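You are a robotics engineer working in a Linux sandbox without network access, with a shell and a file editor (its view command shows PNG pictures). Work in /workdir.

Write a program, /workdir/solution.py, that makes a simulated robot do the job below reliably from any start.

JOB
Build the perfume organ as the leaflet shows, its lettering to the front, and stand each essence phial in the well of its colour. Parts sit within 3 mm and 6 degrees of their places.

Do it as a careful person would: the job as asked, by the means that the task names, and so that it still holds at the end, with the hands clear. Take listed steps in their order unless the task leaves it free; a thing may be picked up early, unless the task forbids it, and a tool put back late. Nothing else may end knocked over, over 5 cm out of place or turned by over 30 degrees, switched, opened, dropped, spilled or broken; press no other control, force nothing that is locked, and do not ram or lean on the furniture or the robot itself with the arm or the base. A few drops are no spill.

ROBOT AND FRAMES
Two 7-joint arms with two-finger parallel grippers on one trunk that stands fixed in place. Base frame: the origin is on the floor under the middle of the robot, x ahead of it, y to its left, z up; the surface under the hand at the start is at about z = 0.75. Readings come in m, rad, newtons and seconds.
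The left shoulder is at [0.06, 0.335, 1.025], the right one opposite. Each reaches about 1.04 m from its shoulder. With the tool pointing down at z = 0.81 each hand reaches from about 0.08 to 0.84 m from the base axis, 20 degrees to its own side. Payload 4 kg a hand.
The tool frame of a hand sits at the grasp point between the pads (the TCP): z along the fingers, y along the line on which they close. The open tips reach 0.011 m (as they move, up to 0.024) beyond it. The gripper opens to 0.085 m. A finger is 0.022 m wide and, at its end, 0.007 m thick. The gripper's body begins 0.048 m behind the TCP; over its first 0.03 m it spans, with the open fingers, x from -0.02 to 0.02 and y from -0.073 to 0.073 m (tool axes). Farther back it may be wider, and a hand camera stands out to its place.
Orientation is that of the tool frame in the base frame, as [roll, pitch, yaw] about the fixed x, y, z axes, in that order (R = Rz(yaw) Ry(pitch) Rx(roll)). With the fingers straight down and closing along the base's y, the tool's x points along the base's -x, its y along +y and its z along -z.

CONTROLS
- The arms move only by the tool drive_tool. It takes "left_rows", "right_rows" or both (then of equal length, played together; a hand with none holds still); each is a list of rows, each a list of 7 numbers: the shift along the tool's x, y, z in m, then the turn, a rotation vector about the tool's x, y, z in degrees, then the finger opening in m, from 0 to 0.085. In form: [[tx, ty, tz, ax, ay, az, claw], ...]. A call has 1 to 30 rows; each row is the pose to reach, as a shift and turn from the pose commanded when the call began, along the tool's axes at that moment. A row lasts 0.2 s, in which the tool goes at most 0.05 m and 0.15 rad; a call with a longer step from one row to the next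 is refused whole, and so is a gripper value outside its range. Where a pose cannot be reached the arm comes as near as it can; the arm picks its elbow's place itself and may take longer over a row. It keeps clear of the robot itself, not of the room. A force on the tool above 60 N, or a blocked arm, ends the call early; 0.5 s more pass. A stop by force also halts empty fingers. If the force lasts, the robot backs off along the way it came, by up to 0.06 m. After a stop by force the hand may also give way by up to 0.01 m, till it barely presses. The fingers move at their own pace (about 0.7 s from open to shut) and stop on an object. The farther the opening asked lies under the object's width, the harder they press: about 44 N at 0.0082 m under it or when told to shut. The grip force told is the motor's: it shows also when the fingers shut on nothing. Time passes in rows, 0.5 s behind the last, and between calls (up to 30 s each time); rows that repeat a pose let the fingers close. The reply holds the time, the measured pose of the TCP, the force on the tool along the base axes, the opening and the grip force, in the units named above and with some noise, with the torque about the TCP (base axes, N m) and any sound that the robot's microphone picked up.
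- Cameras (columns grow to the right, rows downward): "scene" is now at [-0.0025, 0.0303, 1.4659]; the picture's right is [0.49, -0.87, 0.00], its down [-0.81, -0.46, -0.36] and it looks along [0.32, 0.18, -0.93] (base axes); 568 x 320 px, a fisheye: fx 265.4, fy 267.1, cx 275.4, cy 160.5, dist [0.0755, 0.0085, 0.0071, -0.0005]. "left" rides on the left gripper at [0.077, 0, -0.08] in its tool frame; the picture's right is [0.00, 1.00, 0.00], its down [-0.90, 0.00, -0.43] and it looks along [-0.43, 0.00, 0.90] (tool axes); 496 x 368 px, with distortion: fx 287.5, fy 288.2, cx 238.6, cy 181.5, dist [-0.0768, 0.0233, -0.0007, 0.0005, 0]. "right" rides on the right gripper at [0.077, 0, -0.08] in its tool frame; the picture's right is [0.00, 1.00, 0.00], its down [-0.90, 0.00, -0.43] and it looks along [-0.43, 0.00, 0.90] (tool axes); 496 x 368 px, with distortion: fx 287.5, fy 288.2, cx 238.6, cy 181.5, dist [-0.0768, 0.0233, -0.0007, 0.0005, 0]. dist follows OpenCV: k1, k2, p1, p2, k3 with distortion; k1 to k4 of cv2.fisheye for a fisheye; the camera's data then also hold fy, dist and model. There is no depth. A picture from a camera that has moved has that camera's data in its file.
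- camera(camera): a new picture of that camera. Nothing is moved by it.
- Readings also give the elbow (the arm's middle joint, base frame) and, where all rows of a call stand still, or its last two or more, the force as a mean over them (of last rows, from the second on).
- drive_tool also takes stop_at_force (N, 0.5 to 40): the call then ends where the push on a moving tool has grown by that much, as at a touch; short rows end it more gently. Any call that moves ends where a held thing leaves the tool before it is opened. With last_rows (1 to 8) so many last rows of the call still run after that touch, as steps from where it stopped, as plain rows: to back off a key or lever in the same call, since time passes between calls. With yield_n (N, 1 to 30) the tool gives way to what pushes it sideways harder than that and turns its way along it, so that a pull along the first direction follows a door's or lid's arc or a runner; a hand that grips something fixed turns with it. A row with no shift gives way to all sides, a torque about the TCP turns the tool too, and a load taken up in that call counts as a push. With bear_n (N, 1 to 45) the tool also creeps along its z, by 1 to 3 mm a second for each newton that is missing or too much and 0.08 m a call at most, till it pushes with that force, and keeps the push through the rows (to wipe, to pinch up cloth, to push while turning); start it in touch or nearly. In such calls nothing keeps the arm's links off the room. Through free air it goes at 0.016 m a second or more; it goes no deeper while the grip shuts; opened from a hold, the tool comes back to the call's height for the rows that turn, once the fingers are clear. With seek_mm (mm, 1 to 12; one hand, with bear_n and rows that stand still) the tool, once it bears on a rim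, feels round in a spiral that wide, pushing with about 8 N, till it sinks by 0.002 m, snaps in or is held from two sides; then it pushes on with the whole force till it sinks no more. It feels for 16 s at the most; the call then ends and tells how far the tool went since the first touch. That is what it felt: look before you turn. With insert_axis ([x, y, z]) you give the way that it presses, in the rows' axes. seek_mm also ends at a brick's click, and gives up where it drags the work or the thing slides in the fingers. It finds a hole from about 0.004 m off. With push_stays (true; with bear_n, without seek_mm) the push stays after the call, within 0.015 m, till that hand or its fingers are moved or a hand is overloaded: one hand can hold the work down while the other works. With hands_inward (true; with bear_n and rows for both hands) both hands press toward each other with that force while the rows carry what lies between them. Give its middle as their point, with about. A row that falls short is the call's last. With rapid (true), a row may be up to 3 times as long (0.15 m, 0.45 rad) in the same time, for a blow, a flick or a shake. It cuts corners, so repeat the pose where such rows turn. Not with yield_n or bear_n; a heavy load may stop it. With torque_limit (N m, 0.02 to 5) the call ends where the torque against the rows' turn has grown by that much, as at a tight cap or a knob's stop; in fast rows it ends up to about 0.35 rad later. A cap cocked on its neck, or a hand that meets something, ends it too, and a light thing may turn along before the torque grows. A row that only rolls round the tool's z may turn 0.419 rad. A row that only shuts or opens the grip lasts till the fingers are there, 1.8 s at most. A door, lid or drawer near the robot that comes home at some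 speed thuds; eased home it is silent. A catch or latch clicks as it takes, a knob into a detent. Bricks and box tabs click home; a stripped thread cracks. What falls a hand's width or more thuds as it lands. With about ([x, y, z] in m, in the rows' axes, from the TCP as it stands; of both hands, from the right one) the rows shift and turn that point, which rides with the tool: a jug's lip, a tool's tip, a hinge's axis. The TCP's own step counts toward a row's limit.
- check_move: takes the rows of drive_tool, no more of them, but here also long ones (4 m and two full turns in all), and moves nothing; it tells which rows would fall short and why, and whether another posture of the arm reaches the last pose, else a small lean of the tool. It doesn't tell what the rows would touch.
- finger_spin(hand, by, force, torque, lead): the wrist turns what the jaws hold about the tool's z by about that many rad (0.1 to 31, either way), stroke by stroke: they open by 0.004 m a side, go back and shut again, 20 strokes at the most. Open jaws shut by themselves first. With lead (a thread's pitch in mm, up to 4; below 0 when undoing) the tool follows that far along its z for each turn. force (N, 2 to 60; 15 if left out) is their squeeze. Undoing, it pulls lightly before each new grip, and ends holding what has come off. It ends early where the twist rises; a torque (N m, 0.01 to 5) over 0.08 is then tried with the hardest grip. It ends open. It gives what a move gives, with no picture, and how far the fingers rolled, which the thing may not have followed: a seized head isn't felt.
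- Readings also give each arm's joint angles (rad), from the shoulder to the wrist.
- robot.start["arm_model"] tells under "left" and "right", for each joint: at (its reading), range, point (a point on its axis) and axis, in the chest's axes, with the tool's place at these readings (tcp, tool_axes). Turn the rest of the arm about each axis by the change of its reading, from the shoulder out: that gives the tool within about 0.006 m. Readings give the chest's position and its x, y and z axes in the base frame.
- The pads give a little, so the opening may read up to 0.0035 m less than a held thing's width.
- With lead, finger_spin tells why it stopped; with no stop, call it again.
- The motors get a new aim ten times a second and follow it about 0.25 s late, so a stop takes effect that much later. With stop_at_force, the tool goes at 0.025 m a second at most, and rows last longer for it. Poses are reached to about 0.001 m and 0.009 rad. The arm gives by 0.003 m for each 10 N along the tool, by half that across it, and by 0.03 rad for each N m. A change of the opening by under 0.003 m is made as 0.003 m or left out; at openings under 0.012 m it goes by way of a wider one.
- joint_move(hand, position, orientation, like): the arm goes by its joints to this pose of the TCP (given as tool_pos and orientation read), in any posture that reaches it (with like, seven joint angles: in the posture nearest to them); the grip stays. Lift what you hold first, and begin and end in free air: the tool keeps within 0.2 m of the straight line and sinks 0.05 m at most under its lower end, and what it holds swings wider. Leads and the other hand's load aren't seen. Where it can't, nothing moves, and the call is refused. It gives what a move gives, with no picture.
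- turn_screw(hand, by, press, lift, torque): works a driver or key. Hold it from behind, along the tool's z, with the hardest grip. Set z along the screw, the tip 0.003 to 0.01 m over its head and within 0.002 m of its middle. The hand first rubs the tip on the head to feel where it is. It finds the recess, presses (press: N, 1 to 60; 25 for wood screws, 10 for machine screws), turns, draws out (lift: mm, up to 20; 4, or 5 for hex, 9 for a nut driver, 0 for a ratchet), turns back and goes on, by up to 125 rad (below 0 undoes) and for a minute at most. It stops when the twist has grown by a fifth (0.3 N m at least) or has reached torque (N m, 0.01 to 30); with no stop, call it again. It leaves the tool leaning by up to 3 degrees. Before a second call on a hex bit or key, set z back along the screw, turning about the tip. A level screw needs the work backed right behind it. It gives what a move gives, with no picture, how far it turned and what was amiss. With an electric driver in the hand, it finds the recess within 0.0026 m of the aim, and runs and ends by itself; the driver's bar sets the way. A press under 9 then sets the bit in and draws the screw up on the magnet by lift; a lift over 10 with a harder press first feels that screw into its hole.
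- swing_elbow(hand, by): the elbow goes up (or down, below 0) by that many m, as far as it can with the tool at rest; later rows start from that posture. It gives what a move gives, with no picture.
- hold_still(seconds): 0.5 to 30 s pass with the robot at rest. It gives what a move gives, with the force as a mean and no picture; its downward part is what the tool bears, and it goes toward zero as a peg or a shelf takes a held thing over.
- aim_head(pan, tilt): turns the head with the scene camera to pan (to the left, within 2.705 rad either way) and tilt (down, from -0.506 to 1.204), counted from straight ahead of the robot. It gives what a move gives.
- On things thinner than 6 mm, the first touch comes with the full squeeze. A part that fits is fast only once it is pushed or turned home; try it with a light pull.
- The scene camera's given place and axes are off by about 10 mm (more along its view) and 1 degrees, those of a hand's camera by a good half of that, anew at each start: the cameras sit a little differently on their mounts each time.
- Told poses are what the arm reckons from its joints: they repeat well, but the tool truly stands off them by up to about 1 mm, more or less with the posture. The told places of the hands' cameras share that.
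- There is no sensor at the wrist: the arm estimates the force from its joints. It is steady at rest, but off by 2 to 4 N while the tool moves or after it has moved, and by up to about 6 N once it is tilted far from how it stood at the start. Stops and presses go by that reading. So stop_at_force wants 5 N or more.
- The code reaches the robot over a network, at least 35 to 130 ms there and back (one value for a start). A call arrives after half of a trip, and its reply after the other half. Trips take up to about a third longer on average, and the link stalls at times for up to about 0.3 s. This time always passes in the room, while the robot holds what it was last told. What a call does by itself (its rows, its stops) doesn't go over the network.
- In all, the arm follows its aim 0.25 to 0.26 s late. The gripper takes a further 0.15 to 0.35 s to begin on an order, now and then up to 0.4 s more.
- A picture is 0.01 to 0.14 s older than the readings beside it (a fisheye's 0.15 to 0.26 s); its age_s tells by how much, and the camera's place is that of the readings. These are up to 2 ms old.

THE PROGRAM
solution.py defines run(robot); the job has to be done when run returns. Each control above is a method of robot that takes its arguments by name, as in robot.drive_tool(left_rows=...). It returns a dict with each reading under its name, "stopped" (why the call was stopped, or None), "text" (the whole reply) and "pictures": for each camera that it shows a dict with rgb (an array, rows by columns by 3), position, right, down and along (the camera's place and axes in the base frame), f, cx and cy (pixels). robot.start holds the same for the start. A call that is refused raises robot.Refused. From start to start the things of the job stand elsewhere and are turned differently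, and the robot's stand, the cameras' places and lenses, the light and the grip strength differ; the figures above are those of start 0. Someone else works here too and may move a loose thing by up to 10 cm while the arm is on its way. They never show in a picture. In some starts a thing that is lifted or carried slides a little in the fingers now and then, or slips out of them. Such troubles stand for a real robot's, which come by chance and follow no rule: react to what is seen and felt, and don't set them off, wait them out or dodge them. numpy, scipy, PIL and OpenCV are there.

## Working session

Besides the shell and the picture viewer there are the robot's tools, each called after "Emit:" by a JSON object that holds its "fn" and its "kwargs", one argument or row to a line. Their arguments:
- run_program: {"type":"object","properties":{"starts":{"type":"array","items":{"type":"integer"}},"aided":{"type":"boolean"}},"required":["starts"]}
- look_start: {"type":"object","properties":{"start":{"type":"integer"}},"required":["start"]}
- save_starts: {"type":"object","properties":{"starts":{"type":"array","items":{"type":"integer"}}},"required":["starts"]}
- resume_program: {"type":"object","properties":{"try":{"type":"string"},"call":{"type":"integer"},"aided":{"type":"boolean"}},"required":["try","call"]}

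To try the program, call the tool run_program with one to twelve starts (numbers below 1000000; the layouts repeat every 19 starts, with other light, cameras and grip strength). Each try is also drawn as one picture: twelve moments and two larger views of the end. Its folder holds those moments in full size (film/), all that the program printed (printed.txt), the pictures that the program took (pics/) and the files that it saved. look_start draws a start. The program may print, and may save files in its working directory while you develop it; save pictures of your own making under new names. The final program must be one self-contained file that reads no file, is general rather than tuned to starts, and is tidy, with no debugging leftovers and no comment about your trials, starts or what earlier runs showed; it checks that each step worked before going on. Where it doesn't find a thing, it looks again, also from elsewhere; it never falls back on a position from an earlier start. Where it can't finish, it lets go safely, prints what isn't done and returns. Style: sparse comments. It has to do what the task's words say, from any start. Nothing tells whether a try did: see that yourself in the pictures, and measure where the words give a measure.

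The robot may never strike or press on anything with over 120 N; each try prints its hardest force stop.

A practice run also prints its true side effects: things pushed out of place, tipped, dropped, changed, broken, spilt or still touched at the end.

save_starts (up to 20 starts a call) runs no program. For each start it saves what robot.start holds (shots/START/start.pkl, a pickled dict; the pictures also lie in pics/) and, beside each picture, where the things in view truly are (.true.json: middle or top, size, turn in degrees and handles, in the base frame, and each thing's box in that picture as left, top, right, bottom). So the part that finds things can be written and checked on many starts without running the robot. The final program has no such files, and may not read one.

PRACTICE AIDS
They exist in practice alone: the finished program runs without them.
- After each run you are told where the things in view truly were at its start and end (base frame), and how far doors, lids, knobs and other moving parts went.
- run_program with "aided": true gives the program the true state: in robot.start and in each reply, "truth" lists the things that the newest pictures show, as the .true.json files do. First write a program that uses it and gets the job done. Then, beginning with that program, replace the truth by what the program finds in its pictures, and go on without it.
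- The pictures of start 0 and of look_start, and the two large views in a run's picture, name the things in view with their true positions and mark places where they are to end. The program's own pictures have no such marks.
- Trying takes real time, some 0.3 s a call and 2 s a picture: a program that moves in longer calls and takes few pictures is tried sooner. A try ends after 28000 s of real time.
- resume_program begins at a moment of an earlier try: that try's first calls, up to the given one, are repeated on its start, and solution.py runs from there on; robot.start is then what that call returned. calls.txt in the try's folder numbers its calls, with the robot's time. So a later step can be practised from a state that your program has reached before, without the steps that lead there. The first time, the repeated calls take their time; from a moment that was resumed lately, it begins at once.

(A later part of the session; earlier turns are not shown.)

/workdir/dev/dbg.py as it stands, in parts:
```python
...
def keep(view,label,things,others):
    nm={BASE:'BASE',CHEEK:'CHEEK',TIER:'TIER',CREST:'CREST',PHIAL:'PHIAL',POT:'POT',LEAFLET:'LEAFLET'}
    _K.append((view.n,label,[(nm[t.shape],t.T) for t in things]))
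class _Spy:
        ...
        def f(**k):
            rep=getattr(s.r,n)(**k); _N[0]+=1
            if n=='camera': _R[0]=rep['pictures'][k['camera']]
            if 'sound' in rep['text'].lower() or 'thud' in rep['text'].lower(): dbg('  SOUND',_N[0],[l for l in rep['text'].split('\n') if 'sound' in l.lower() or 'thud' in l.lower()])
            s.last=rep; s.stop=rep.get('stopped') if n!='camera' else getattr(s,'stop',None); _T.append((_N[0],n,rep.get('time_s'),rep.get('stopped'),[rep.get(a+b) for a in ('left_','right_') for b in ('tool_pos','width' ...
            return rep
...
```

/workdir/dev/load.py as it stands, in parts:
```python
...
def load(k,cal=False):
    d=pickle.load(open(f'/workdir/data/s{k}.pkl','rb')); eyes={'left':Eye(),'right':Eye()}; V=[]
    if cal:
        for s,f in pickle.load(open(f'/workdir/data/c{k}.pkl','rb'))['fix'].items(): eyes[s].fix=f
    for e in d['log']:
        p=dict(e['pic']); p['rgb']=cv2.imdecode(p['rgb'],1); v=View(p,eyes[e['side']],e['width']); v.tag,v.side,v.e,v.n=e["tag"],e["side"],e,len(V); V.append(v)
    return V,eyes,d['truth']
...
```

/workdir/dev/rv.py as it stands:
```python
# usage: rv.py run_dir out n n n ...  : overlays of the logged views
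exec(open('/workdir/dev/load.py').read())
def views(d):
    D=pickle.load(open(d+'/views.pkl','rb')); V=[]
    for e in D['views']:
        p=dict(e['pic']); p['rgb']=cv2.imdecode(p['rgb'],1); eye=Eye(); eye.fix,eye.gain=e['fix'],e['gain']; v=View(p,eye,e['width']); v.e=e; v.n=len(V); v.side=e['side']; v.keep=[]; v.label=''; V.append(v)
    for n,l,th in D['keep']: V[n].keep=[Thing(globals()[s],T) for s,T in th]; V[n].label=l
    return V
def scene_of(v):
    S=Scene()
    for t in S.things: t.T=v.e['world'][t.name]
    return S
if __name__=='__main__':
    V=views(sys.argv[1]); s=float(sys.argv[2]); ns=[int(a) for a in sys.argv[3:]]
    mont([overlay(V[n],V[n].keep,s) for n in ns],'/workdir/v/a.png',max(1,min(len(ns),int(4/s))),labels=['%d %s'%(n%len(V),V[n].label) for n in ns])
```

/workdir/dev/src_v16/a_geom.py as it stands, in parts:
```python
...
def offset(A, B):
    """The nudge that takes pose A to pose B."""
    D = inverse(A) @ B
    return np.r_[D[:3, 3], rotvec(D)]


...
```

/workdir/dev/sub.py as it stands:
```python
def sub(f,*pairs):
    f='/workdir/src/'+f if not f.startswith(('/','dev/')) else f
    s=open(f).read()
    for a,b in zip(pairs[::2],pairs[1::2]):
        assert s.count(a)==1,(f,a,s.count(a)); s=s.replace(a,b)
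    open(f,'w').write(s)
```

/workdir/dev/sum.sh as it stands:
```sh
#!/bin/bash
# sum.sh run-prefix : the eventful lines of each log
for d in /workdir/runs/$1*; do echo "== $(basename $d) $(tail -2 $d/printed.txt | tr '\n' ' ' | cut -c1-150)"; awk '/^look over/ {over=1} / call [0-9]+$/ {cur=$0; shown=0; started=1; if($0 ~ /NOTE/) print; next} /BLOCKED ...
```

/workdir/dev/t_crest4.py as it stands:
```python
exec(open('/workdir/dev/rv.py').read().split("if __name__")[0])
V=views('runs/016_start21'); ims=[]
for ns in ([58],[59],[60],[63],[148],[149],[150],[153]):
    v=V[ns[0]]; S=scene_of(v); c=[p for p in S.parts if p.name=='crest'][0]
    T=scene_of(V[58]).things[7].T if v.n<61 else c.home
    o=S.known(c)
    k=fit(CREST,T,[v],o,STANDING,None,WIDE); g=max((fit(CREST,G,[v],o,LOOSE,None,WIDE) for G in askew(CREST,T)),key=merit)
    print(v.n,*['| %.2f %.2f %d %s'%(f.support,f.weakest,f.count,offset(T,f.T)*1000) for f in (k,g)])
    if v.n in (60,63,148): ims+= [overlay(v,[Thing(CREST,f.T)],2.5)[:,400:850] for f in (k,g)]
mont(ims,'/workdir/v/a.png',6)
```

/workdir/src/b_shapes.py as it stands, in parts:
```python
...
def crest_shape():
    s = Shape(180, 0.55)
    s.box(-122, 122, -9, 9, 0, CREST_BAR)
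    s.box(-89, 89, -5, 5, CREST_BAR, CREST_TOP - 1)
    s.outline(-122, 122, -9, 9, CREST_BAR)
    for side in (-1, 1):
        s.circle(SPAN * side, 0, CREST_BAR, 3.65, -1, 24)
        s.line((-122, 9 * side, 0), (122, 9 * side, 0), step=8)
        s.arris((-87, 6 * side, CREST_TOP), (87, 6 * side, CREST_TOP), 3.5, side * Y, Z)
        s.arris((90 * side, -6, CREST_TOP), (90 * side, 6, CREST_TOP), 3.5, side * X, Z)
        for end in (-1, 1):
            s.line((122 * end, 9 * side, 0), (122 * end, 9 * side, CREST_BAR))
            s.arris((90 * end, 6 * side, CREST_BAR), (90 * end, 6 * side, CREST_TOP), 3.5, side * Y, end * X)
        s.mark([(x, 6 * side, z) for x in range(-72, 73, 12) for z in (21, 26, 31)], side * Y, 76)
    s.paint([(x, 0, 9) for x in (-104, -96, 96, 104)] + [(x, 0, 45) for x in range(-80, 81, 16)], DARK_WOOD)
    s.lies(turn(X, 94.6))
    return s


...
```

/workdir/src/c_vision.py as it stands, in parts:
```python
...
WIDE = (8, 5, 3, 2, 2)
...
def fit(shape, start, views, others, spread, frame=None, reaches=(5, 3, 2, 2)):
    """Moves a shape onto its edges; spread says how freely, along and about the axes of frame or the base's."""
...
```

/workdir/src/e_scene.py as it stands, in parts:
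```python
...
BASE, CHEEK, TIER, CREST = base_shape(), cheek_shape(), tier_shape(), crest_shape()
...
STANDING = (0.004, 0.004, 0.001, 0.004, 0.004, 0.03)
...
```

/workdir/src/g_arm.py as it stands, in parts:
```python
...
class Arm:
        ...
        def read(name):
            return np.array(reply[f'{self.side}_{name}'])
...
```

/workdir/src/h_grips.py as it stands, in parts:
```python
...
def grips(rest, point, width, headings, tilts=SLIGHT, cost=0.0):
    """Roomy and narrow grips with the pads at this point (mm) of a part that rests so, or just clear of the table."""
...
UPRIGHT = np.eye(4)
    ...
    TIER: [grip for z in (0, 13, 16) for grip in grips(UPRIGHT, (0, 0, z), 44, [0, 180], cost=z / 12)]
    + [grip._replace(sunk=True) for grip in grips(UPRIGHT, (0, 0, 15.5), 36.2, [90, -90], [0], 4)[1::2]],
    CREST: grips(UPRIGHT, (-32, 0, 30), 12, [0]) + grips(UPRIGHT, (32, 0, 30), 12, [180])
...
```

```bash
cd /workdir && dev/sum.sh 021 120 14; grep -n -A9 "^green tier" runs/021_start27/log.txt | cut -c1-120 | head -24; grep "^ grip" runs/021_start27/log.txt | head -16 | tr '\n' ' '
```

```text
== 021_start23 The perfume organ is built and filled. calls 573 sim 1079.9 pics 173 real 901 
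crest left 2.6 right 1.3 call 178
TROUBLE 186 ('the fingers meet something at the crest',) None
crest left 2.9 right 1.0 call 198
TROUBLE 216 ('the crest is not where it was',) None
 NOTE unwind left crest
== 021_start25 The perfume organ is built and filled. calls 468 sim 801.4 pics 148 real 699 
left cheek right 2.8 call 79
 BLOCKED [ 0.2 -0.2  8.  -2.  -0.   4.2] [ 1.3 -0.2 -0.3] stopped in row 10 
 SEEK [-0.2 -0.   0.6 -1.   9.7 13.3] [1.9 4.  4.6] None
strip pot right 6.5 call 433
 BLOCKED [0.1 0.6 7.1 2.2 4.3 4.7] [ 0.4 -1.2 -0.1] stopped in row 10 
 SEEK [ 2.3 -0.9 -0.9  8.   1.3  5.2] [1.6 0.2 1.3] stopped in row 3 (right hand): it sank and bears again, or i
== 021_start26 The perfume organ is built and filled. calls 483 sim 892.2 pics 148 real 738 
left cheek right 4.2 call 63
 BLOCKED [ 0.1  0.2  7.5 -8.8  3.8  4.5] [1.4 0.9 0.6] stopped in row 11 
 SEEK [-0.3  0.9 -0.1 10.2 -9.5 -0.4] [1.6 1.2 0.9] stopped in row 3 (right hand): it sank and bears again, or i
right cheek right 2.0 call 85
 BLOCKED [-1.  -0.1  9.6 -1.7  5.4  3.4] [ 1.1  1.3 -0.2] stopped in row 9 (
 SEEK [ 0.2 -0.2  0.7 -4.6 17.1 -9.3] [1.  1.  0.3] stopped in row 3 (right hand): it sank and bears again, or i
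== 021_start27 Not in place: green tier, pink tier, red phial, purple phial, pink phial, blue phial, brown phial, black phial, teal phial, grey phial calls 665 sim 1
green tier left 7.0 call 109
TROUBLE 122 ('the green tier is not in the fingers',) None
green tier left 6.1 call 134
TROUBLE 146 ('the green tier is not in the fingers',) None
green tier left 12.1 call 161
TROUBLE 173 ('the green tier is not in the fingers',) None
green tier left 13.0 call 188
TROUBLE 201 ('the green tier is not in the fingers',) None
green tier left 18.1 call 216
TROUBLE 228 ('the green tier is not in the fingers',) None
green tier left 19.0 call 243
TROUBLE 256 ('the green tier is not in the fingers',) None
pink tier left 6.9 call 271
TROUBLE 284 ('the pink tier is not in the fingers',) None
55:green tier left 7.0 call 109
56-  confirm green tier [40] 0.99 0.97 242 hue 0.2 [ 0.   0.1  0.7  0.5 -1.5  0.8]
57-  confirm green tier [41] 0.99 0.99 196 hue 0.6 [ 0.2  0.2  0.  -0.5 -1.5 -0.5]
58-  confirm green tier [42] 1.00 1.00 121 hue 0.1 [ 0.3  0.  -0.1  0.  -0.3 -0.3]
59- grip 23.2 [-0.8  0.1  1.5]
60-TROUBLE 122 ('the green tier is not in the fingers',) None
61-   refit | 0.74 0.65 280 [ 0.   0.5 -0.6  1.4 -0.7 -6.5] | 0.74 0.62 279 [ 0.3  0.6 -0.5  4.7 -7.8 -7.9]
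62-  confirm left cheek [43, 44, 45, 46, 47, 48] 0.74 0.65 280 hue 0.3 [ 0.5 -0.  -0.6 -0.7 -1.5 -6.5]
63-  confirm green tier [43, 44, 45, 46, 47, 48] 0.99 0.99 1347 hue 0.2 [-0.3 -0.  -0.1 -1.2  0.6  2.3]
64-  confirm pink tier [43, 44, 45, 46, 47, 48] 1.00 1.00 1288 hue 0.1 [-0.1  0.   0.5 -0.  -0.4 -0.4]
--
67:green tier left 6.1 call 134
68-  confirm green tier [49] 0.98 0.98 240 hue 0.2 [-0.2 -0.2  0.  -0.5  1.2  0.5]
69-    nb pink tier 49 1.00 244
70-  confirm green tier [50] 0.94 0.94 197 hue 0.1 [ 0.1  0.1  0.1 -0.1  0.8  0.1]
71-  confirm green tier [51] 0.96 0.97 122 hue 0.2 [-0.3  0.  -0.1 -0.2  0.2 -0.4]
72- grip 23.6 [-1.2  0.6  2.3]
73-TROUBLE 146 ('the green tier is not in the fingers',) None
74-  confirm left cheek [52, 53, 54, 55, 56, 57] 0.76 0.73 285 hue 0.3 [-0.1  0.   0.  -0.6 -0.4  1.7]
75-  confirm green tier [52, 53, 54, 55, 56, 57] 0.99 0.99 1353 hue 0.2 [ 0.4  0.5  0.1  0.2 -1.1 -0.5]
76-  confirm pink tier [52, 53, 54, 55, 56, 57] 1.00 1.00 1289 hue 0.1 [ 0.1  0.1  0.1 -0.2 -0.4 -0.2]
--
79:green tier left 12.1 call 161
80-  confirm green tier [58] 0.98 0.98 246 hue 0.3 [-0.2 -0.2 -0.4 -0.3  0.6  0.4]
 grip 10.1 [-0.5 -1.8 -0.9]  grip 10.1 [ 1.4  0.7 -0.4]  grip 23.2 [-0.8  0.1  1.5]  grip 23.6 [-1.2  0.6  2.3]  grip 23.2 [0.7 0.9 0. ]  grip 23.2 [-1.1  0.1  0.9]  grip 23.2 [-0.7 -1.1  2.4]  grip 23.2 [-0.2  0.7  2.1]  grip 23.2 [-1.4  1.9  1.9]  grip 23.6 [-0.2 -0.4  0.3]  grip 23.6 [-0.6 -0.1  0.8]  grip 23.2 [-0.6 -0.3  0.2]  grip 23.2 [ 0.  -0.3  1.4]  grip 23.2 [-0.7  1.3  0.4]  grip 43.9 [-0.4 -0.2 -1.6]  grip 12.1 [-1.3  0.2  0.4] 
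```

```bash
cd /workdir && grep -n -A44 "^crest left 2.6" runs/021_start23/log.txt | grep -v "nb \|phial" | cut -c1-130; python3 - <<'E'
import pickle,numpy as np
D=pickle.load(open('/workdir/runs/021_start23/views.pkl','rb'))
for c in D['calls'][178:187]: print(c[0],c[1],c[3],c[4][0],c[4][1],c[4][2])
E
python3 dev/rv.py runs/021_start27 1.5 42; cp v/a.png v/b.png
```

```text
92:crest left 2.6 right 1.3 call 178
93-  confirm crest [58] 0.93 1.00 156 hue 0.1 [ 0.4  1.1 -0.8 -0.7 -1.6 -1.6]
94-  confirm crest [59] 0.85 1.00 150 hue 0.0 [-0.1 -0.1  0.  -0.3  1.1  0.9]
95-TROUBLE 186 ('the fingers meet something at the crest',) None
96-  confirm crest [60, 61, 62, 63, 64, 65] 0.88 0.90 1213 hue 0.1 [-0.2 -0.9  0.8  0.4 -2.2  0.2]
97-crest left 2.9 right 1.0 call 198
98-  confirm crest [66] 0.88 0.99 135 hue 0.1 [-0.4  0.3 -0.3 -0.3 -0.   0.4]
99-  confirm crest [67] 0.88 0.99 174 hue 0.1 [ 0.7  0.5 -0.7  0.  -2.2 -0.1]
100-  confirm crest [68] 0.92 1.00 154 hue 0.3 [-0.3  0.1 -0.1 -0.1  2.5 -0.1]
101- grip 46.5 [-0.4 -1.3  2.7]
102- hand 69 0.88 0.96 144 [-0.3 -0.1 -0.5 -9.5 -1.7  4.2]
103-   refit | 0.73 0.18 156 [-0.5 -0.8  0.7  4.4 12.1 12.3] | 0.82 0.19 220 [-0.4 -0.5 -0.2 37.  -0.3 12.5]
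104-  confirm crest [70] 0.73 0.18 156 hue 6.0 [-0.2 -1.2 -0.2 -0.1 -0.4 17.9]
105-TROUBLE 216 ('the crest is not where it was',) None
106- NOTE unwind left crest
107- hand 71 0.89 0.96 143 [ 0.4  0.1 -0.3 -0.5  1.8  2. ]
108-  confirm crest [72] 0.86 0.98 132 hue 0.1 [ 0.5 -0.5  0.3  0.1 -0.4 -2.9]
109-  confirm base [73, 74, 75, 76, 77, 78] 0.89 0.86 5106 hue 0.0 [ 0.   0.2 -0.2 -1.2  1.6  0.4]
110-  confirm green tier [73, 74, 75, 76, 77, 78] 0.93 0.90 1313 hue 0.3 [-0.8 -0.1 -0.6  2.9 -0.3 -0. ]
111-  confirm pink tier [73, 74, 75, 76, 77, 78] 1.00 0.99 1268 hue 0.2 [-0.3 -0.5  0.   2.8 -1.7  0.2]
112-  confirm cream tier [73, 74, 75, 76, 77, 78] 0.98 0.95 1212 hue 0.2 [-0.3 -0.4  0.5  0.7 -2.9 -0.4]
113-  confirm crest [73, 74, 75, 76, 77, 78] 0.85 0.77 342 hue 0.1 [-0.2 -0.8  0.7 -1.5  0.1  1.5]
126-crest left 2.9 right 1.0 call 240
127-  confirm crest [79] 0.89 0.99 141 hue 0.1 [-0.2  0.7 -0.4 -0.1  0.3 -2.1]
128-  confirm crest [80] 0.92 0.99 174 hue 0.1 [ 0.2  0.3 -0.4  0.5 -1.4  0.7]
129-  confirm crest [81] 0.83 0.99 155 hue 0.1 [ 0.1  0.4 -0.1 -0.2  0.4 -1.5]
130- grip 46.5 [-0.6 -1.   1.9]
131- hand 82 0.87 0.93 146 [ -0.5  -0.2  -0.5 -12.    0.8   5.4]
132-   refit | 0.70 0.31 157 [-1.1 -0.7  0.5  4.3 11.7 11.9] | 0.80 0.32 218 [ -1.1  -1.2   0.4 -45.7   9.4  12.7]
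133-  confirm crest [83] 0.70 0.31 157 hue 6.0 [-0.8 -1.1 -0.4 -0.1 -0.5 17.3]
134-   refit | 0.75 0.23 141 [-0.   0.2  0.3 -0.1  0.4 -0.6] | 0.83 0.30 201 [  0.   -0.2   1.2 -34.    9.6  -0.5]
135-  confirm crest [84] 0.75 0.23 141 hue 6.0 [-0.1 -0.1  0.3 -0.2  0.7 -0.2]
136-   refit | 0.79 0.37 139 [ 0.   0.   0.5  3.   0.9 -0.8] | 0.80 0.51 137 [-0.1  0.1  1.4  4.9 16.2 -1.9]
179 drive_tool None [0.4204, 0.5593, 1.1224] 0.0579 [1.1, -0.2, 0.2]
180 drive_tool None [0.5669, 0.2541, 0.8439] 0.0579 [0.3, 0.8, 1.5]
181 drive_tool None [0.5677, 0.2547, 0.8444] 0.0609 [-0.2, 0.3, 1.5]
182 camera None None None None
183 drive_tool None [0.5677, 0.2556, 0.8056] 0.0609 [-0.3, -1.7, -0.2]
184 camera None None None None
185 drive_tool stopped in row 12 (left hand): the force on the tool changed by as much as was asked; the commanded pose now lies on the row's line, as far along as the tool got [0.5677, 0.2563, 0.7776] 0.0612 [0.5, -0.6, 1.2]
186 drive_tool None [0.5677, 0.2544, 0.8063] 0.0609 [-0.3, -0.4, 1.3]
187 drive_tool None [0.5168, 0.1618, 0.9488] 0.0609 [0.5, -0.5, 0.4]
```

View /workdir/v/b.png

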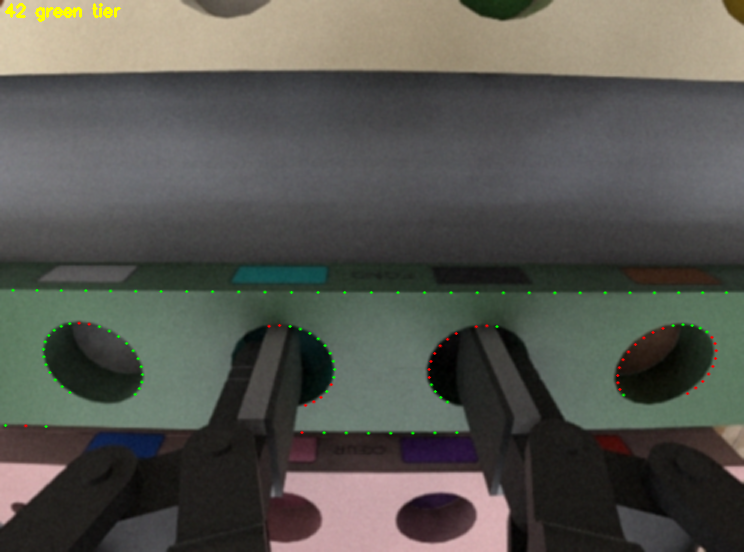

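```bash
cd /workdir && python3 dev/rv.py runs/021_start23 2 70 84 85 86
```

```text
(no output)
```

View /workdir/v/a.png

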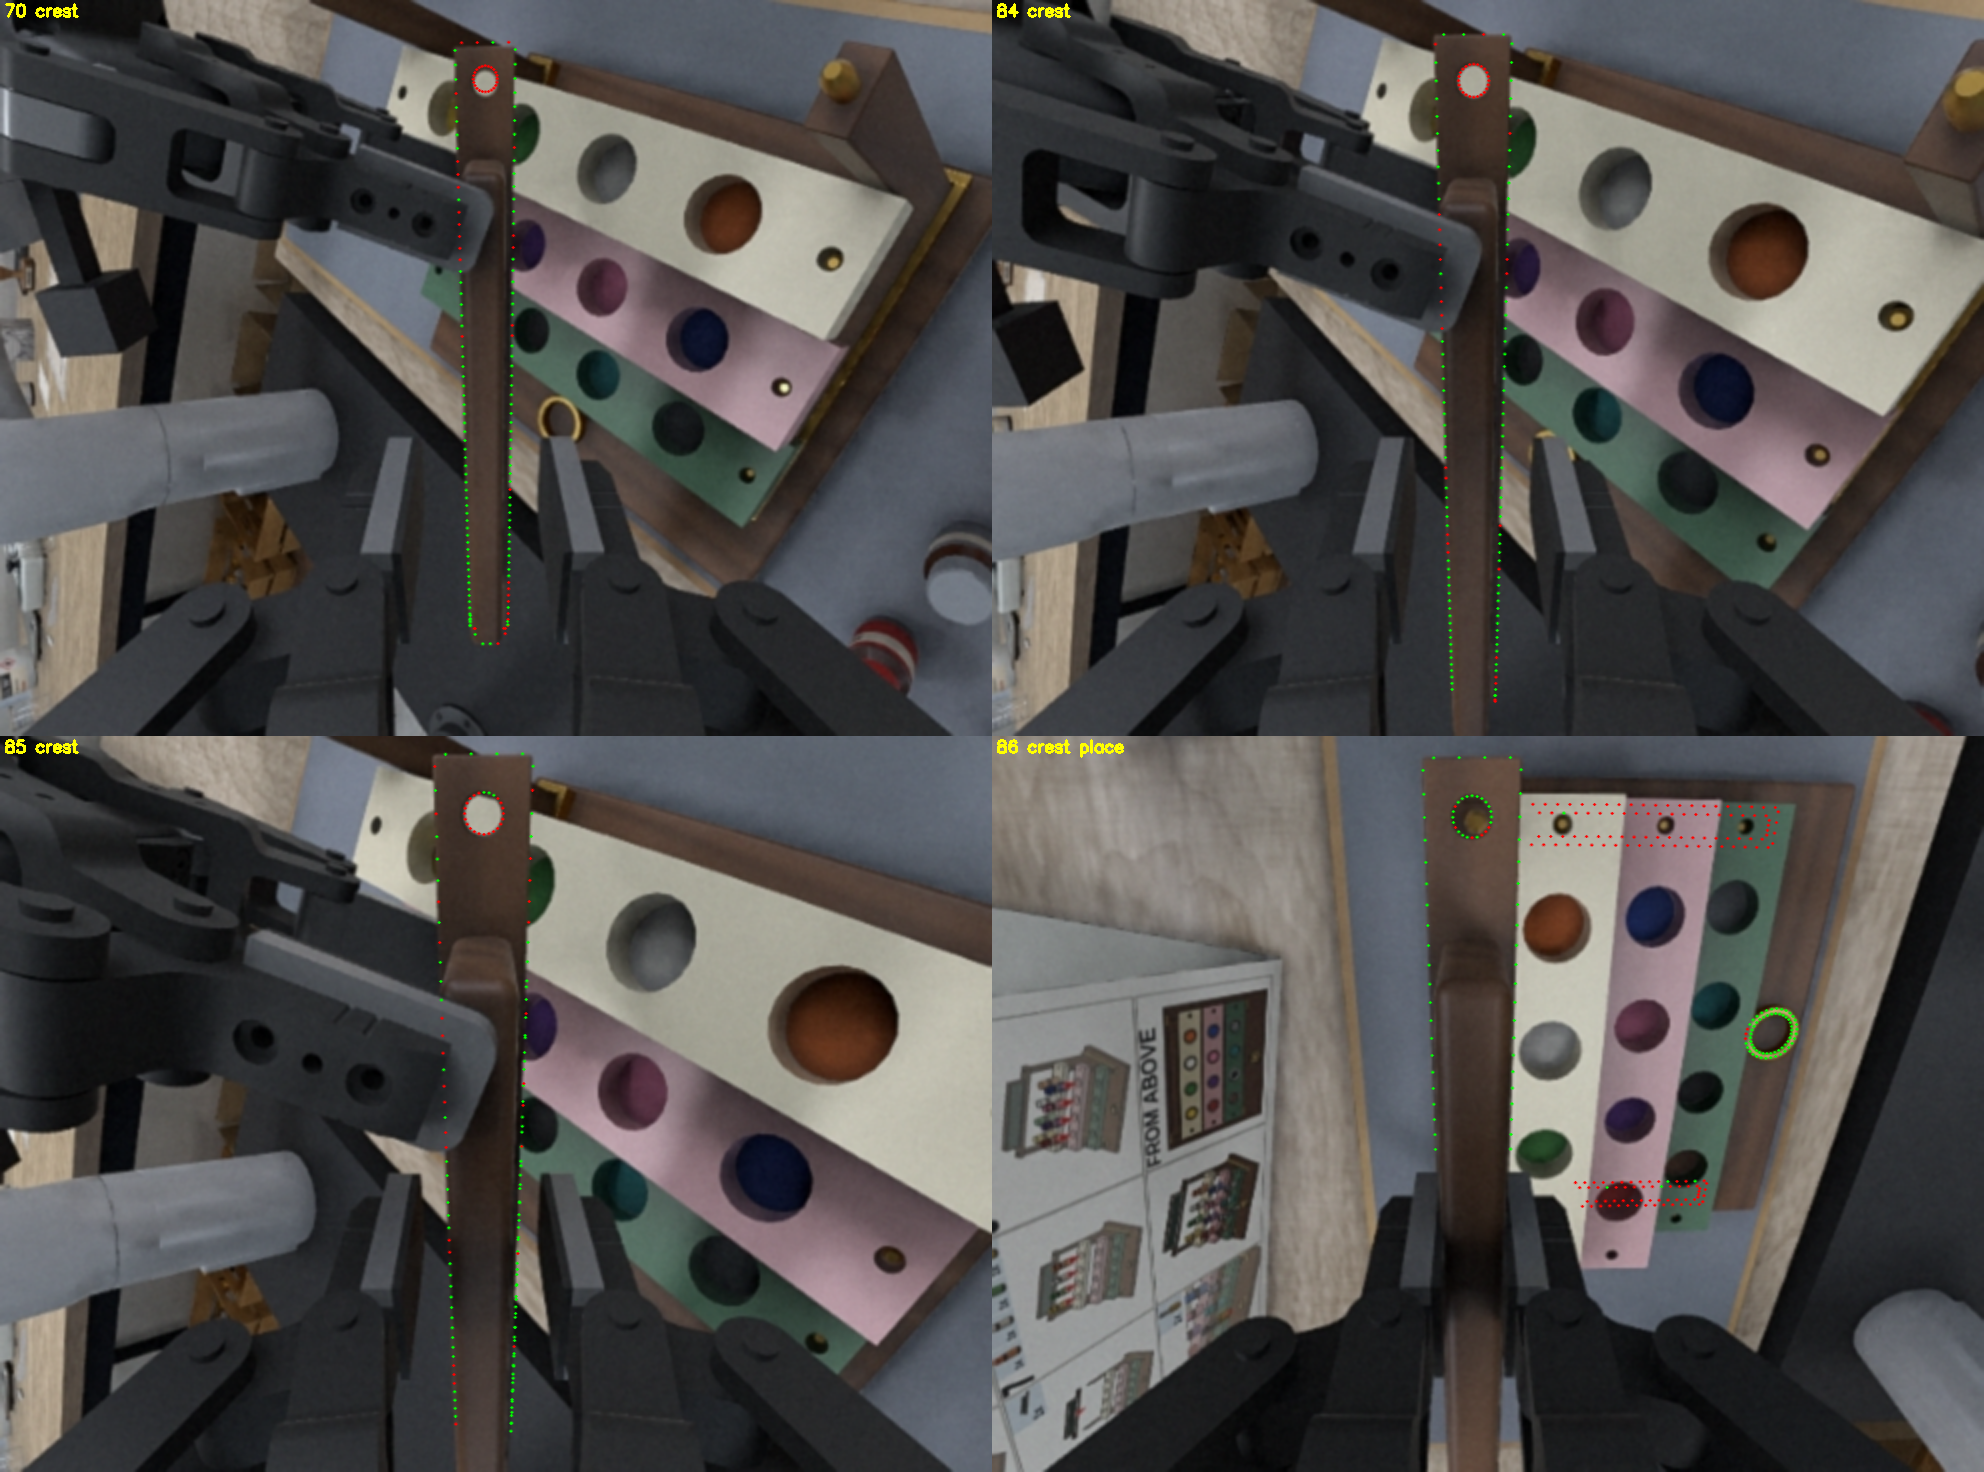

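```bash
cd /workdir && python3 - <<'E'
exec(open('/workdir/dev/sub.py').read())
sub('b_shapes.py',"CREST_BAR, 3.65, -1, 24)","CREST_BAR, 3.65, 0, 24)")
sub('h_grips.py',"[grip._replace(sunk=True) for grip in grips(UPRIGHT, (0, 0, 15.5), 36.2, [90, -90], [0], 4)[1::2]]","[grip._replace(opening=0.043, sunk=True) for grip in grips(UPRIGHT, (0, 0, 15), 24, [90, -90], [0], 5.5)[::2]]")
E
dev/mk.sh dev/dbg.py; python3 dev/t_crest4.py | cut -c1-70; cat > dev/t_x.py <<'E'
exec(open('/workdir/dev/rv.py').read().split("if __name__")[0])
V=views('runs/021_start23')
for n in (70,83,84,85,86,87):
    v=V[n]; f=fit(CREST,v.keep[0].T,[v],[],STANDING,None,WIDE); print(n,'%.2f %.2f'%(f.support,f.weakest),offset(v.keep[0].T,f.T)*1000)
E
python3 dev/t_x.py; grep -n "call 109" runs/021_start27/log.txt
```

```text
58 | 0.98 0.92 167 [-0.33  0.63 -0.04 -0.08 -0.48  0.89] | 0.97 0.92 2
59 | 0.87 0.86 153 [-0.41  0.43  0.26 -0.01 -0.29  0.2 ] | 0.86 0.85 2
60 | 0.86 0.85 152 [-0.25  0.32  0.84 -0.36 -0.1   1.46] | 0.88 0.87 1
63 | 0.98 0.98 142 [-0.01 -0.58 -0.66  0.21 -1.25  4.02] | 0.97 0.97 2
148 | 1.00 1.00 147 [ 0.91  1.79 -0.52  0.11 -0.41 -2.4 ] | 1.00 1.00 
149 | 0.99 0.99 195 [ 0.94  1.68 -0.58 -1.88 -0.31 -2.6 ] | 0.99 0.99 
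150 | 1.00 1.00 131 [ 0.93  1.76 -0.98  2.07  0.01 -2.62] | 1.00 1.00 
153 | 0.92 0.91 146 [-0.08 -0.16 -0.42 -0.06 -0.9  -0.6 ] | 0.94 0.84 
70 0.84 0.83 [-1.22  0.27 -0.61 -0.37 -0.79 -0.51]
83 0.83 0.82 [-0.06  0.25 -0.19 -0.35 -0.12 -0.54]
84 0.88 0.87 [-0.1   0.27 -0.04  0.08  0.82 -0.45]
85 0.85 0.70 [-0.08  0.27 -0.29  1.31  1.53 -0.18]
86 0.96 0.85 [ 0.08  0.08  0.28 -0.01 -0.67  0.22]
87 0.94 0.76 [-0.12  0.16  0.23  0.01 -0.61 -0.83]
55:green tier left 7.0 call 109
```

Emit:
{"fn": "run_program", "kwargs": {
  "starts": [27,28,29,31]
}}

```text
start 27: the program ran to its end; ended at 876 s after 485 calls; force stops 0; side effects: none; picture: runs/022_start27/film.png
truly, at the start (base frame, m): organ base middle [0.488, 0.1, 0.77], turned -90.0 degrees; stepped cheek middle [0.576, -0.218, 0.845], turned -180.0 degrees; stepped cheek middle [0.628, -0.218, 0.845], turned -180.0 degrees; green tier middle [0.494, 0.395, 0.767], turned -90.0 degrees; brown essence phial middle [0.464, -0.289, 0.788], turned -139.0 degrees; black essence phial middle [0.403, -0.213, 0.788], turned -134.0 degrees; teal essence phial middle [0.519, -0.154, 0.788], turned -43.0 degrees; grey essence phial middle [0.461, -0.095, 0.788], turned -108.0 degrees; pink tier middle [0.555, 0.39, 0.767], turned -90.0 degrees; red essence phial middle [0.403, -0.095, 0.788], turned -160.0 degrees; purple essence phial middle [0.519, -0.272, 0.788], turned -17.0 degrees; pink essence phial middle [0.461, -0.154, 0.788], turned -95.0 degrees; blue essence phial middle [0.403, -0.272, 0.788], turned -121.0 degrees; cream tier middle [0.403, 0.39, 0.767], turned -90.0 degrees; yellow essence phial middle [0.519, -0.213, 0.788], turned -30.0 degrees; green essence phial middle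 [0.461, -0.213, 0.788], turned -82.0 degrees
truly, at the end (base frame, m): organ base middle [0.488, 0.1, 0.77], turned -90.0 degrees; stepped cheek middle [0.508, 0.212, 0.859], turned -90.0 degrees; stepped cheek middle [0.509, -0.011, 0.859], turned -90.0 degrees; green tier middle [0.452, 0.1, 0.801], turned -90.0 degrees; brown essence phial middle [0.452, 0.176, 0.826], turned -166.0 degrees; black essence phial middle [0.452, 0.125, 0.826], turned 13.0 degrees; teal essence phial middle [0.451, 0.075, 0.826], turned 112.0 degrees; grey essence phial middle [0.452, 0.026, 0.826], turned 108.0 degrees; pink tier middle [0.5, 0.1, 0.833], turned -90.0 degrees; red essence phial middle [0.499, 0.175, 0.858], turned 45.0 degrees; purple essence phial middle [0.499, 0.126, 0.858], turned -52.0 degrees; pink essence phial middle [0.5, 0.076, 0.858], turned -126.0 degrees; blue essence phial middle [0.5, 0.025, 0.858], turned 40.0 degrees; cream tier middle [0.548, 0.1, 0.865], turned -90.0 degrees; yellow essence phial middle [0.547, 0.175, 0.89], turned 59.0 degrees; green essence phial middle [0.548, 0.125, 0.89], turned 14.0 degrees
The perfume organ is built and filled.
calls 485 sim 875.7 pics 148 real 729

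start 28: the program ran to its end; ended at 1042 s after 544 calls; force stops 0; side effects: none; picture: runs/022_start28/film.png
truly, at the start (base frame, m): organ base middle [0.442, 0.0, 0.77], turned -90.0 degrees; stepped cheek middle [0.531, -0.318, 0.845], turned -180.0 degrees; stepped cheek middle [0.583, -0.318, 0.845], turned -180.0 degrees; green tier middle [0.433, 0.29, 0.767], turned -90.0 degrees; brown essence phial middle [0.416, -0.372, 0.788], turned -69.0 degrees; black essence phial middle [0.358, -0.313, 0.788], turned -134.0 degrees; teal essence phial middle [0.474, -0.254, 0.788], turned -43.0 degrees; grey essence phial middle [0.416, -0.195, 0.788], turned -108.0 degrees; pink tier middle [0.509, 0.29, 0.767], turned -90.0 degrees; red essence phial middle [0.358, -0.195, 0.788], turned -160.0 degrees; purple essence phial middle [0.474, -0.372, 0.788], turned -17.0 degrees; pink essence phial middle [0.416, -0.254, 0.788], turned -95.0 degrees; blue essence phial middle [0.342, -0.36, 0.788], turned -167.0 degrees; cream tier middle [0.347, 0.308, 0.767], turned -90.0 degrees; yellow essence phial middle [0.474, -0.313, 0.788], turned -30.0 degrees; green essence phial middle [0.416, -0.313, 0.788], turned -82.0 degrees
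truly, at the end (base frame, m): organ base middle [0.442, 0.0, 0.77], turned -90.0 degrees; stepped cheek middle [0.463, 0.112, 0.859], turned -90.0 degrees; stepped cheek middle [0.464, -0.112, 0.859], turned -90.0 degrees; green tier middle [0.406, -0.001, 0.801], turned -90.0 degrees; brown essence phial middle [0.406, 0.074, 0.826], turned 82.0 degrees; black essence phial middle [0.406, 0.025, 0.826], turned 17.0 degrees; teal essence phial middle [0.406, -0.025, 0.826], turned 102.0 degrees; grey essence phial middle [0.407, -0.076, 0.826], turned 38.0 degrees; pink tier middle [0.454, -0.001, 0.833], turned -90.0 degrees; red essence phial middle [0.454, 0.075, 0.858], turned -34.0 degrees; purple essence phial middle [0.454, 0.025, 0.858], turned 133.0 degrees; pink essence phial middle [0.454, -0.026, 0.858], turned 56.0 degrees; blue essence phial middle [0.455, -0.076, 0.858], turned -16.0 degrees; cream tier middle [0.502, -0.001, 0.865], turned -90.0 degrees; yellow essence phial middle [0.501, 0.074, 0.89], turned 120.0 degrees; green essence phial middle [0.502, 0.024, 0.89], turned 71.0 degrees
the crest slipped out of the fingers
The perfume organ is built and filled.
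calls 544 sim 1042.0 pics 163 real 841

start 29: the program ran to its end; ended at 1004 s after 547 calls; force stops 0; side effects: none; picture: runs/022_start29/film.png
truly, at the start (base frame, m): organ base middle [0.488, 0.15, 0.77], turned -90.0 degrees; stepped cheek middle [0.576, -0.168, 0.845], turned -180.0 degrees; stepped cheek middle [0.628, -0.168, 0.845], turned -180.0 degrees; green tier middle [0.479, 0.44, 0.767], turned -90.0 degrees; brown essence phial middle [0.461, -0.222, 0.788], turned -69.0 degrees; black essence phial middle [0.403, -0.163, 0.788], turned -134.0 degrees; teal essence phial middle [0.519, -0.104, 0.788], turned -43.0 degrees; grey essence phial middle [0.461, -0.045, 0.788], turned -108.0 degrees; pink tier middle [0.555, 0.44, 0.767], turned -90.0 degrees; red essence phial middle [0.384, -0.047, 0.788], turned -61.0 degrees; purple essence phial middle [0.519, -0.222, 0.788], turned -17.0 degrees; pink essence phial middle [0.461, -0.104, 0.788], turned -95.0 degrees; blue essence phial middle [0.403, -0.222, 0.788], turned -121.0 degrees; cream tier middle [0.328, 0.212, 0.758], turned 88.0 degrees; yellow essence phial middle [0.519, -0.163, 0.788], turned -30.0 degrees; green essence phial middle [0.461, -0.163, 0.788], turned -82.0 degrees
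truly, at the end (base frame, m): organ base middle [0.488, 0.15, 0.77], turned -90.0 degrees; stepped cheek middle [0.509, 0.038, 0.859], turned -90.0 degrees; stepped cheek middle [0.508, 0.262, 0.859], turned -90.0 degrees; green tier middle [0.451, 0.149, 0.801], turned -90.0 degrees; brown essence phial middle [0.452, 0.224, 0.826], turned -9.0 degrees; black essence phial middle [0.451, 0.174, 0.826], turned 80.0 degrees; teal essence phial middle [0.452, 0.124, 0.826], turned 110.0 degrees; grey essence phial middle [0.452, 0.074, 0.826], turned 128.0 degrees; pink tier middle [0.5, 0.15, 0.833], turned -90.0 degrees; red essence phial middle [0.499, 0.225, 0.858], turned 146.0 degrees; purple essence phial middle [0.5, 0.175, 0.858], turned 40.0 degrees; pink essence phial middle [0.5, 0.126, 0.858], turned 114.0 degrees; blue essence phial middle [0.501, 0.076, 0.858], turned -149.0 degrees; cream tier middle [0.548, 0.15, 0.865], turned -90.0 degrees; yellow essence phial middle [0.548, 0.224, 0.89], turned 59.0 degrees; green essence phial middle [0.547, 0.175, 0.89], turned 11.0 degrees
the fingers meet something at the cream tier
the fingers meet something at the cream tier
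the fingers meet something at the cream tier
The perfume organ is built and filled.
calls 547 sim 1004.0 pics 172 real 821

start 31: the program ran to its end; ended at 1025 s after 549 calls; force stops 0; side effects: none; picture: runs/022_start31/film.png
truly, at the start (base frame, m): organ base middle [0.383, 0.148, 0.77], turned -91.0 degrees; stepped cheek middle [0.464, -0.172, 0.845], turned 179.0 degrees; stepped cheek middle [0.516, -0.173, 0.845], turned 179.0 degrees; green tier middle [0.381, 0.438, 0.767], turned -91.0 degrees; brown essence phial middle [0.348, -0.224, 0.788], turned -70.0 degrees; black essence phial middle [0.275, -0.165, 0.788], turned -89.0 degrees; teal essence phial middle [0.408, -0.107, 0.788], turned -44.0 degrees; grey essence phial middle [0.352, -0.047, 0.788], turned -109.0 degrees; pink tier middle [0.457, 0.436, 0.767], turned -91.0 degrees; red essence phial middle [0.294, -0.045, 0.788], turned -161.0 degrees; purple essence phial middle [0.406, -0.225, 0.788], turned -18.0 degrees; pink essence phial middle [0.346, -0.117, 0.788], turned -137.0 degrees; blue essence phial middle [0.29, -0.222, 0.788], turned -122.0 degrees; cream tier middle [0.305, 0.439, 0.767], turned -91.0 degrees; yellow essence phial middle [0.407, -0.166, 0.788], turned -31.0 degrees; green essence phial middle [0.349, -0.165, 0.788], turned -83.0 degrees
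truly, at the end (base frame, m): organ base middle [0.383, 0.148, 0.77], turned -91.0 degrees; stepped cheek middle [0.407, 0.259, 0.859], turned -91.0 degrees; stepped cheek middle [0.401, 0.035, 0.859], turned -91.0 degrees; green tier middle [0.347, 0.148, 0.801], turned -92.0 degrees; brown essence phial middle [0.349, 0.223, 0.826], turned -41.0 degrees; black essence phial middle [0.348, 0.173, 0.826], turned 59.0 degrees; teal essence phial middle [0.347, 0.123, 0.826], turned 80.0 degrees; grey essence phial middle [0.344, 0.074, 0.826], turned 35.0 degrees; pink tier middle [0.395, 0.147, 0.833], turned -91.0 degrees; red essence phial middle [0.396, 0.222, 0.858], turned 43.0 degrees; purple essence phial middle [0.396, 0.172, 0.858], turned 9.0 degrees; pink essence phial middle [0.394, 0.122, 0.858], turned 11.0 degrees; blue essence phial middle [0.394, 0.072, 0.858], turned 24.0 degrees; cream tier middle [0.443, 0.146, 0.865], turned -91.0 degrees; yellow essence phial middle [0.444, 0.221, 0.89], turned 179.0 degrees; green essence phial middle [0.443, 0.171, 0.89], turned 152.0 degrees
the base is not where it was
the strip pot is not where it was
The perfume organ is built and filled.
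calls 549 sim 1024.5 pics 167 real 848
```

```bash
cd /workdir && dev/sum.sh 022 120 22; python3 - <<'E'
from PIL import Image
import glob
print(Image.open('/workdir/runs/022_start28/film.png').size)
E
```

```text
== 022_start27 The perfume organ is built and filled. calls 485 sim 875.7 pics 148 real 729 
== 022_start28 The perfume organ is built and filled. calls 544 sim 1042.0 pics 163 real 841 
left cheek right 2.2 call 85
 BLOCKED [-0.2 -0.8  7.7 -6.7  0.1 -3.2] [0.  1.2 0.4] stopped in row 11 
 SEEK [ -0.4   2.9   2.3 -13.7   1.3 -13.9] [ 1.2 -0.3  6.6] None
right cheek right 2.0 call 129
 BLOCKED [ 0.2  1.1  5.4 -4.1  0.5 -1. ] [0.4 0.8 0.6] stopped in row 13 
 SEEK [ -0.3   1.5   0.9 -18.1   1.8 -25. ] [-5.5  3.2  7.4] None
crest left 2.2 call 210
TROUBLE 220 ('the crest slipped out of the fingers',) stopped in row 5 (left hand): the held thing left the tool; the co
  found crest 0.82 hue 0.3 lean 0 [573.3 290.3 758. ]
== 022_start29 The perfume organ is built and filled. calls 547 sim 1004.0 pics 172 real 821 
left cheek left 6.2 call 65
 BLOCKED [-0.   0.6  7.1 -2.3  0.7  1.2] [0.6 1.6 0.8] stopped in row 10 
 SEEK [ 0.6  1.6  1.  -6.3  5.1 13.8] [1.1 3.1 5. ] None
cream tier left 2.1 call 150
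TROUBLE 158 ('the fingers meet something at the cream tier',) None
cream tier left 2.1 call 171
TROUBLE 179 ('the fingers meet something at the cream tier',) None
cream tier left 2.9 call 191
TROUBLE 199 ('the fingers meet something at the cream tier',) None
== 022_start31 The perfume organ is built and filled. calls 549 sim 1024.5 pics 167 real 848 
left cheek left 3.1 call 67
 BLOCKED [-0.2  1.   6.  -4.4 -0.8 -6.8] [0.  0.9 1.3] stopped in row 10 
 SEEK [ -0.4   1.5   0.9 -27.4  -4.4 -13.1] [-0.5 -2.7  0.8] stopped in row 3 (left hand): it sank and bears again, or i
strip pot right 2.4 call 447
TROUBLE 460 ('the base is not where it was',) None
strip pot right 3.2 call 482
TROUBLE 488 ('the strip pot is not where it was',) None
  found strip pot 0.73 hue 0.4 lean 0 [212.6 148.7 751. ]
(1280, 1000)
```

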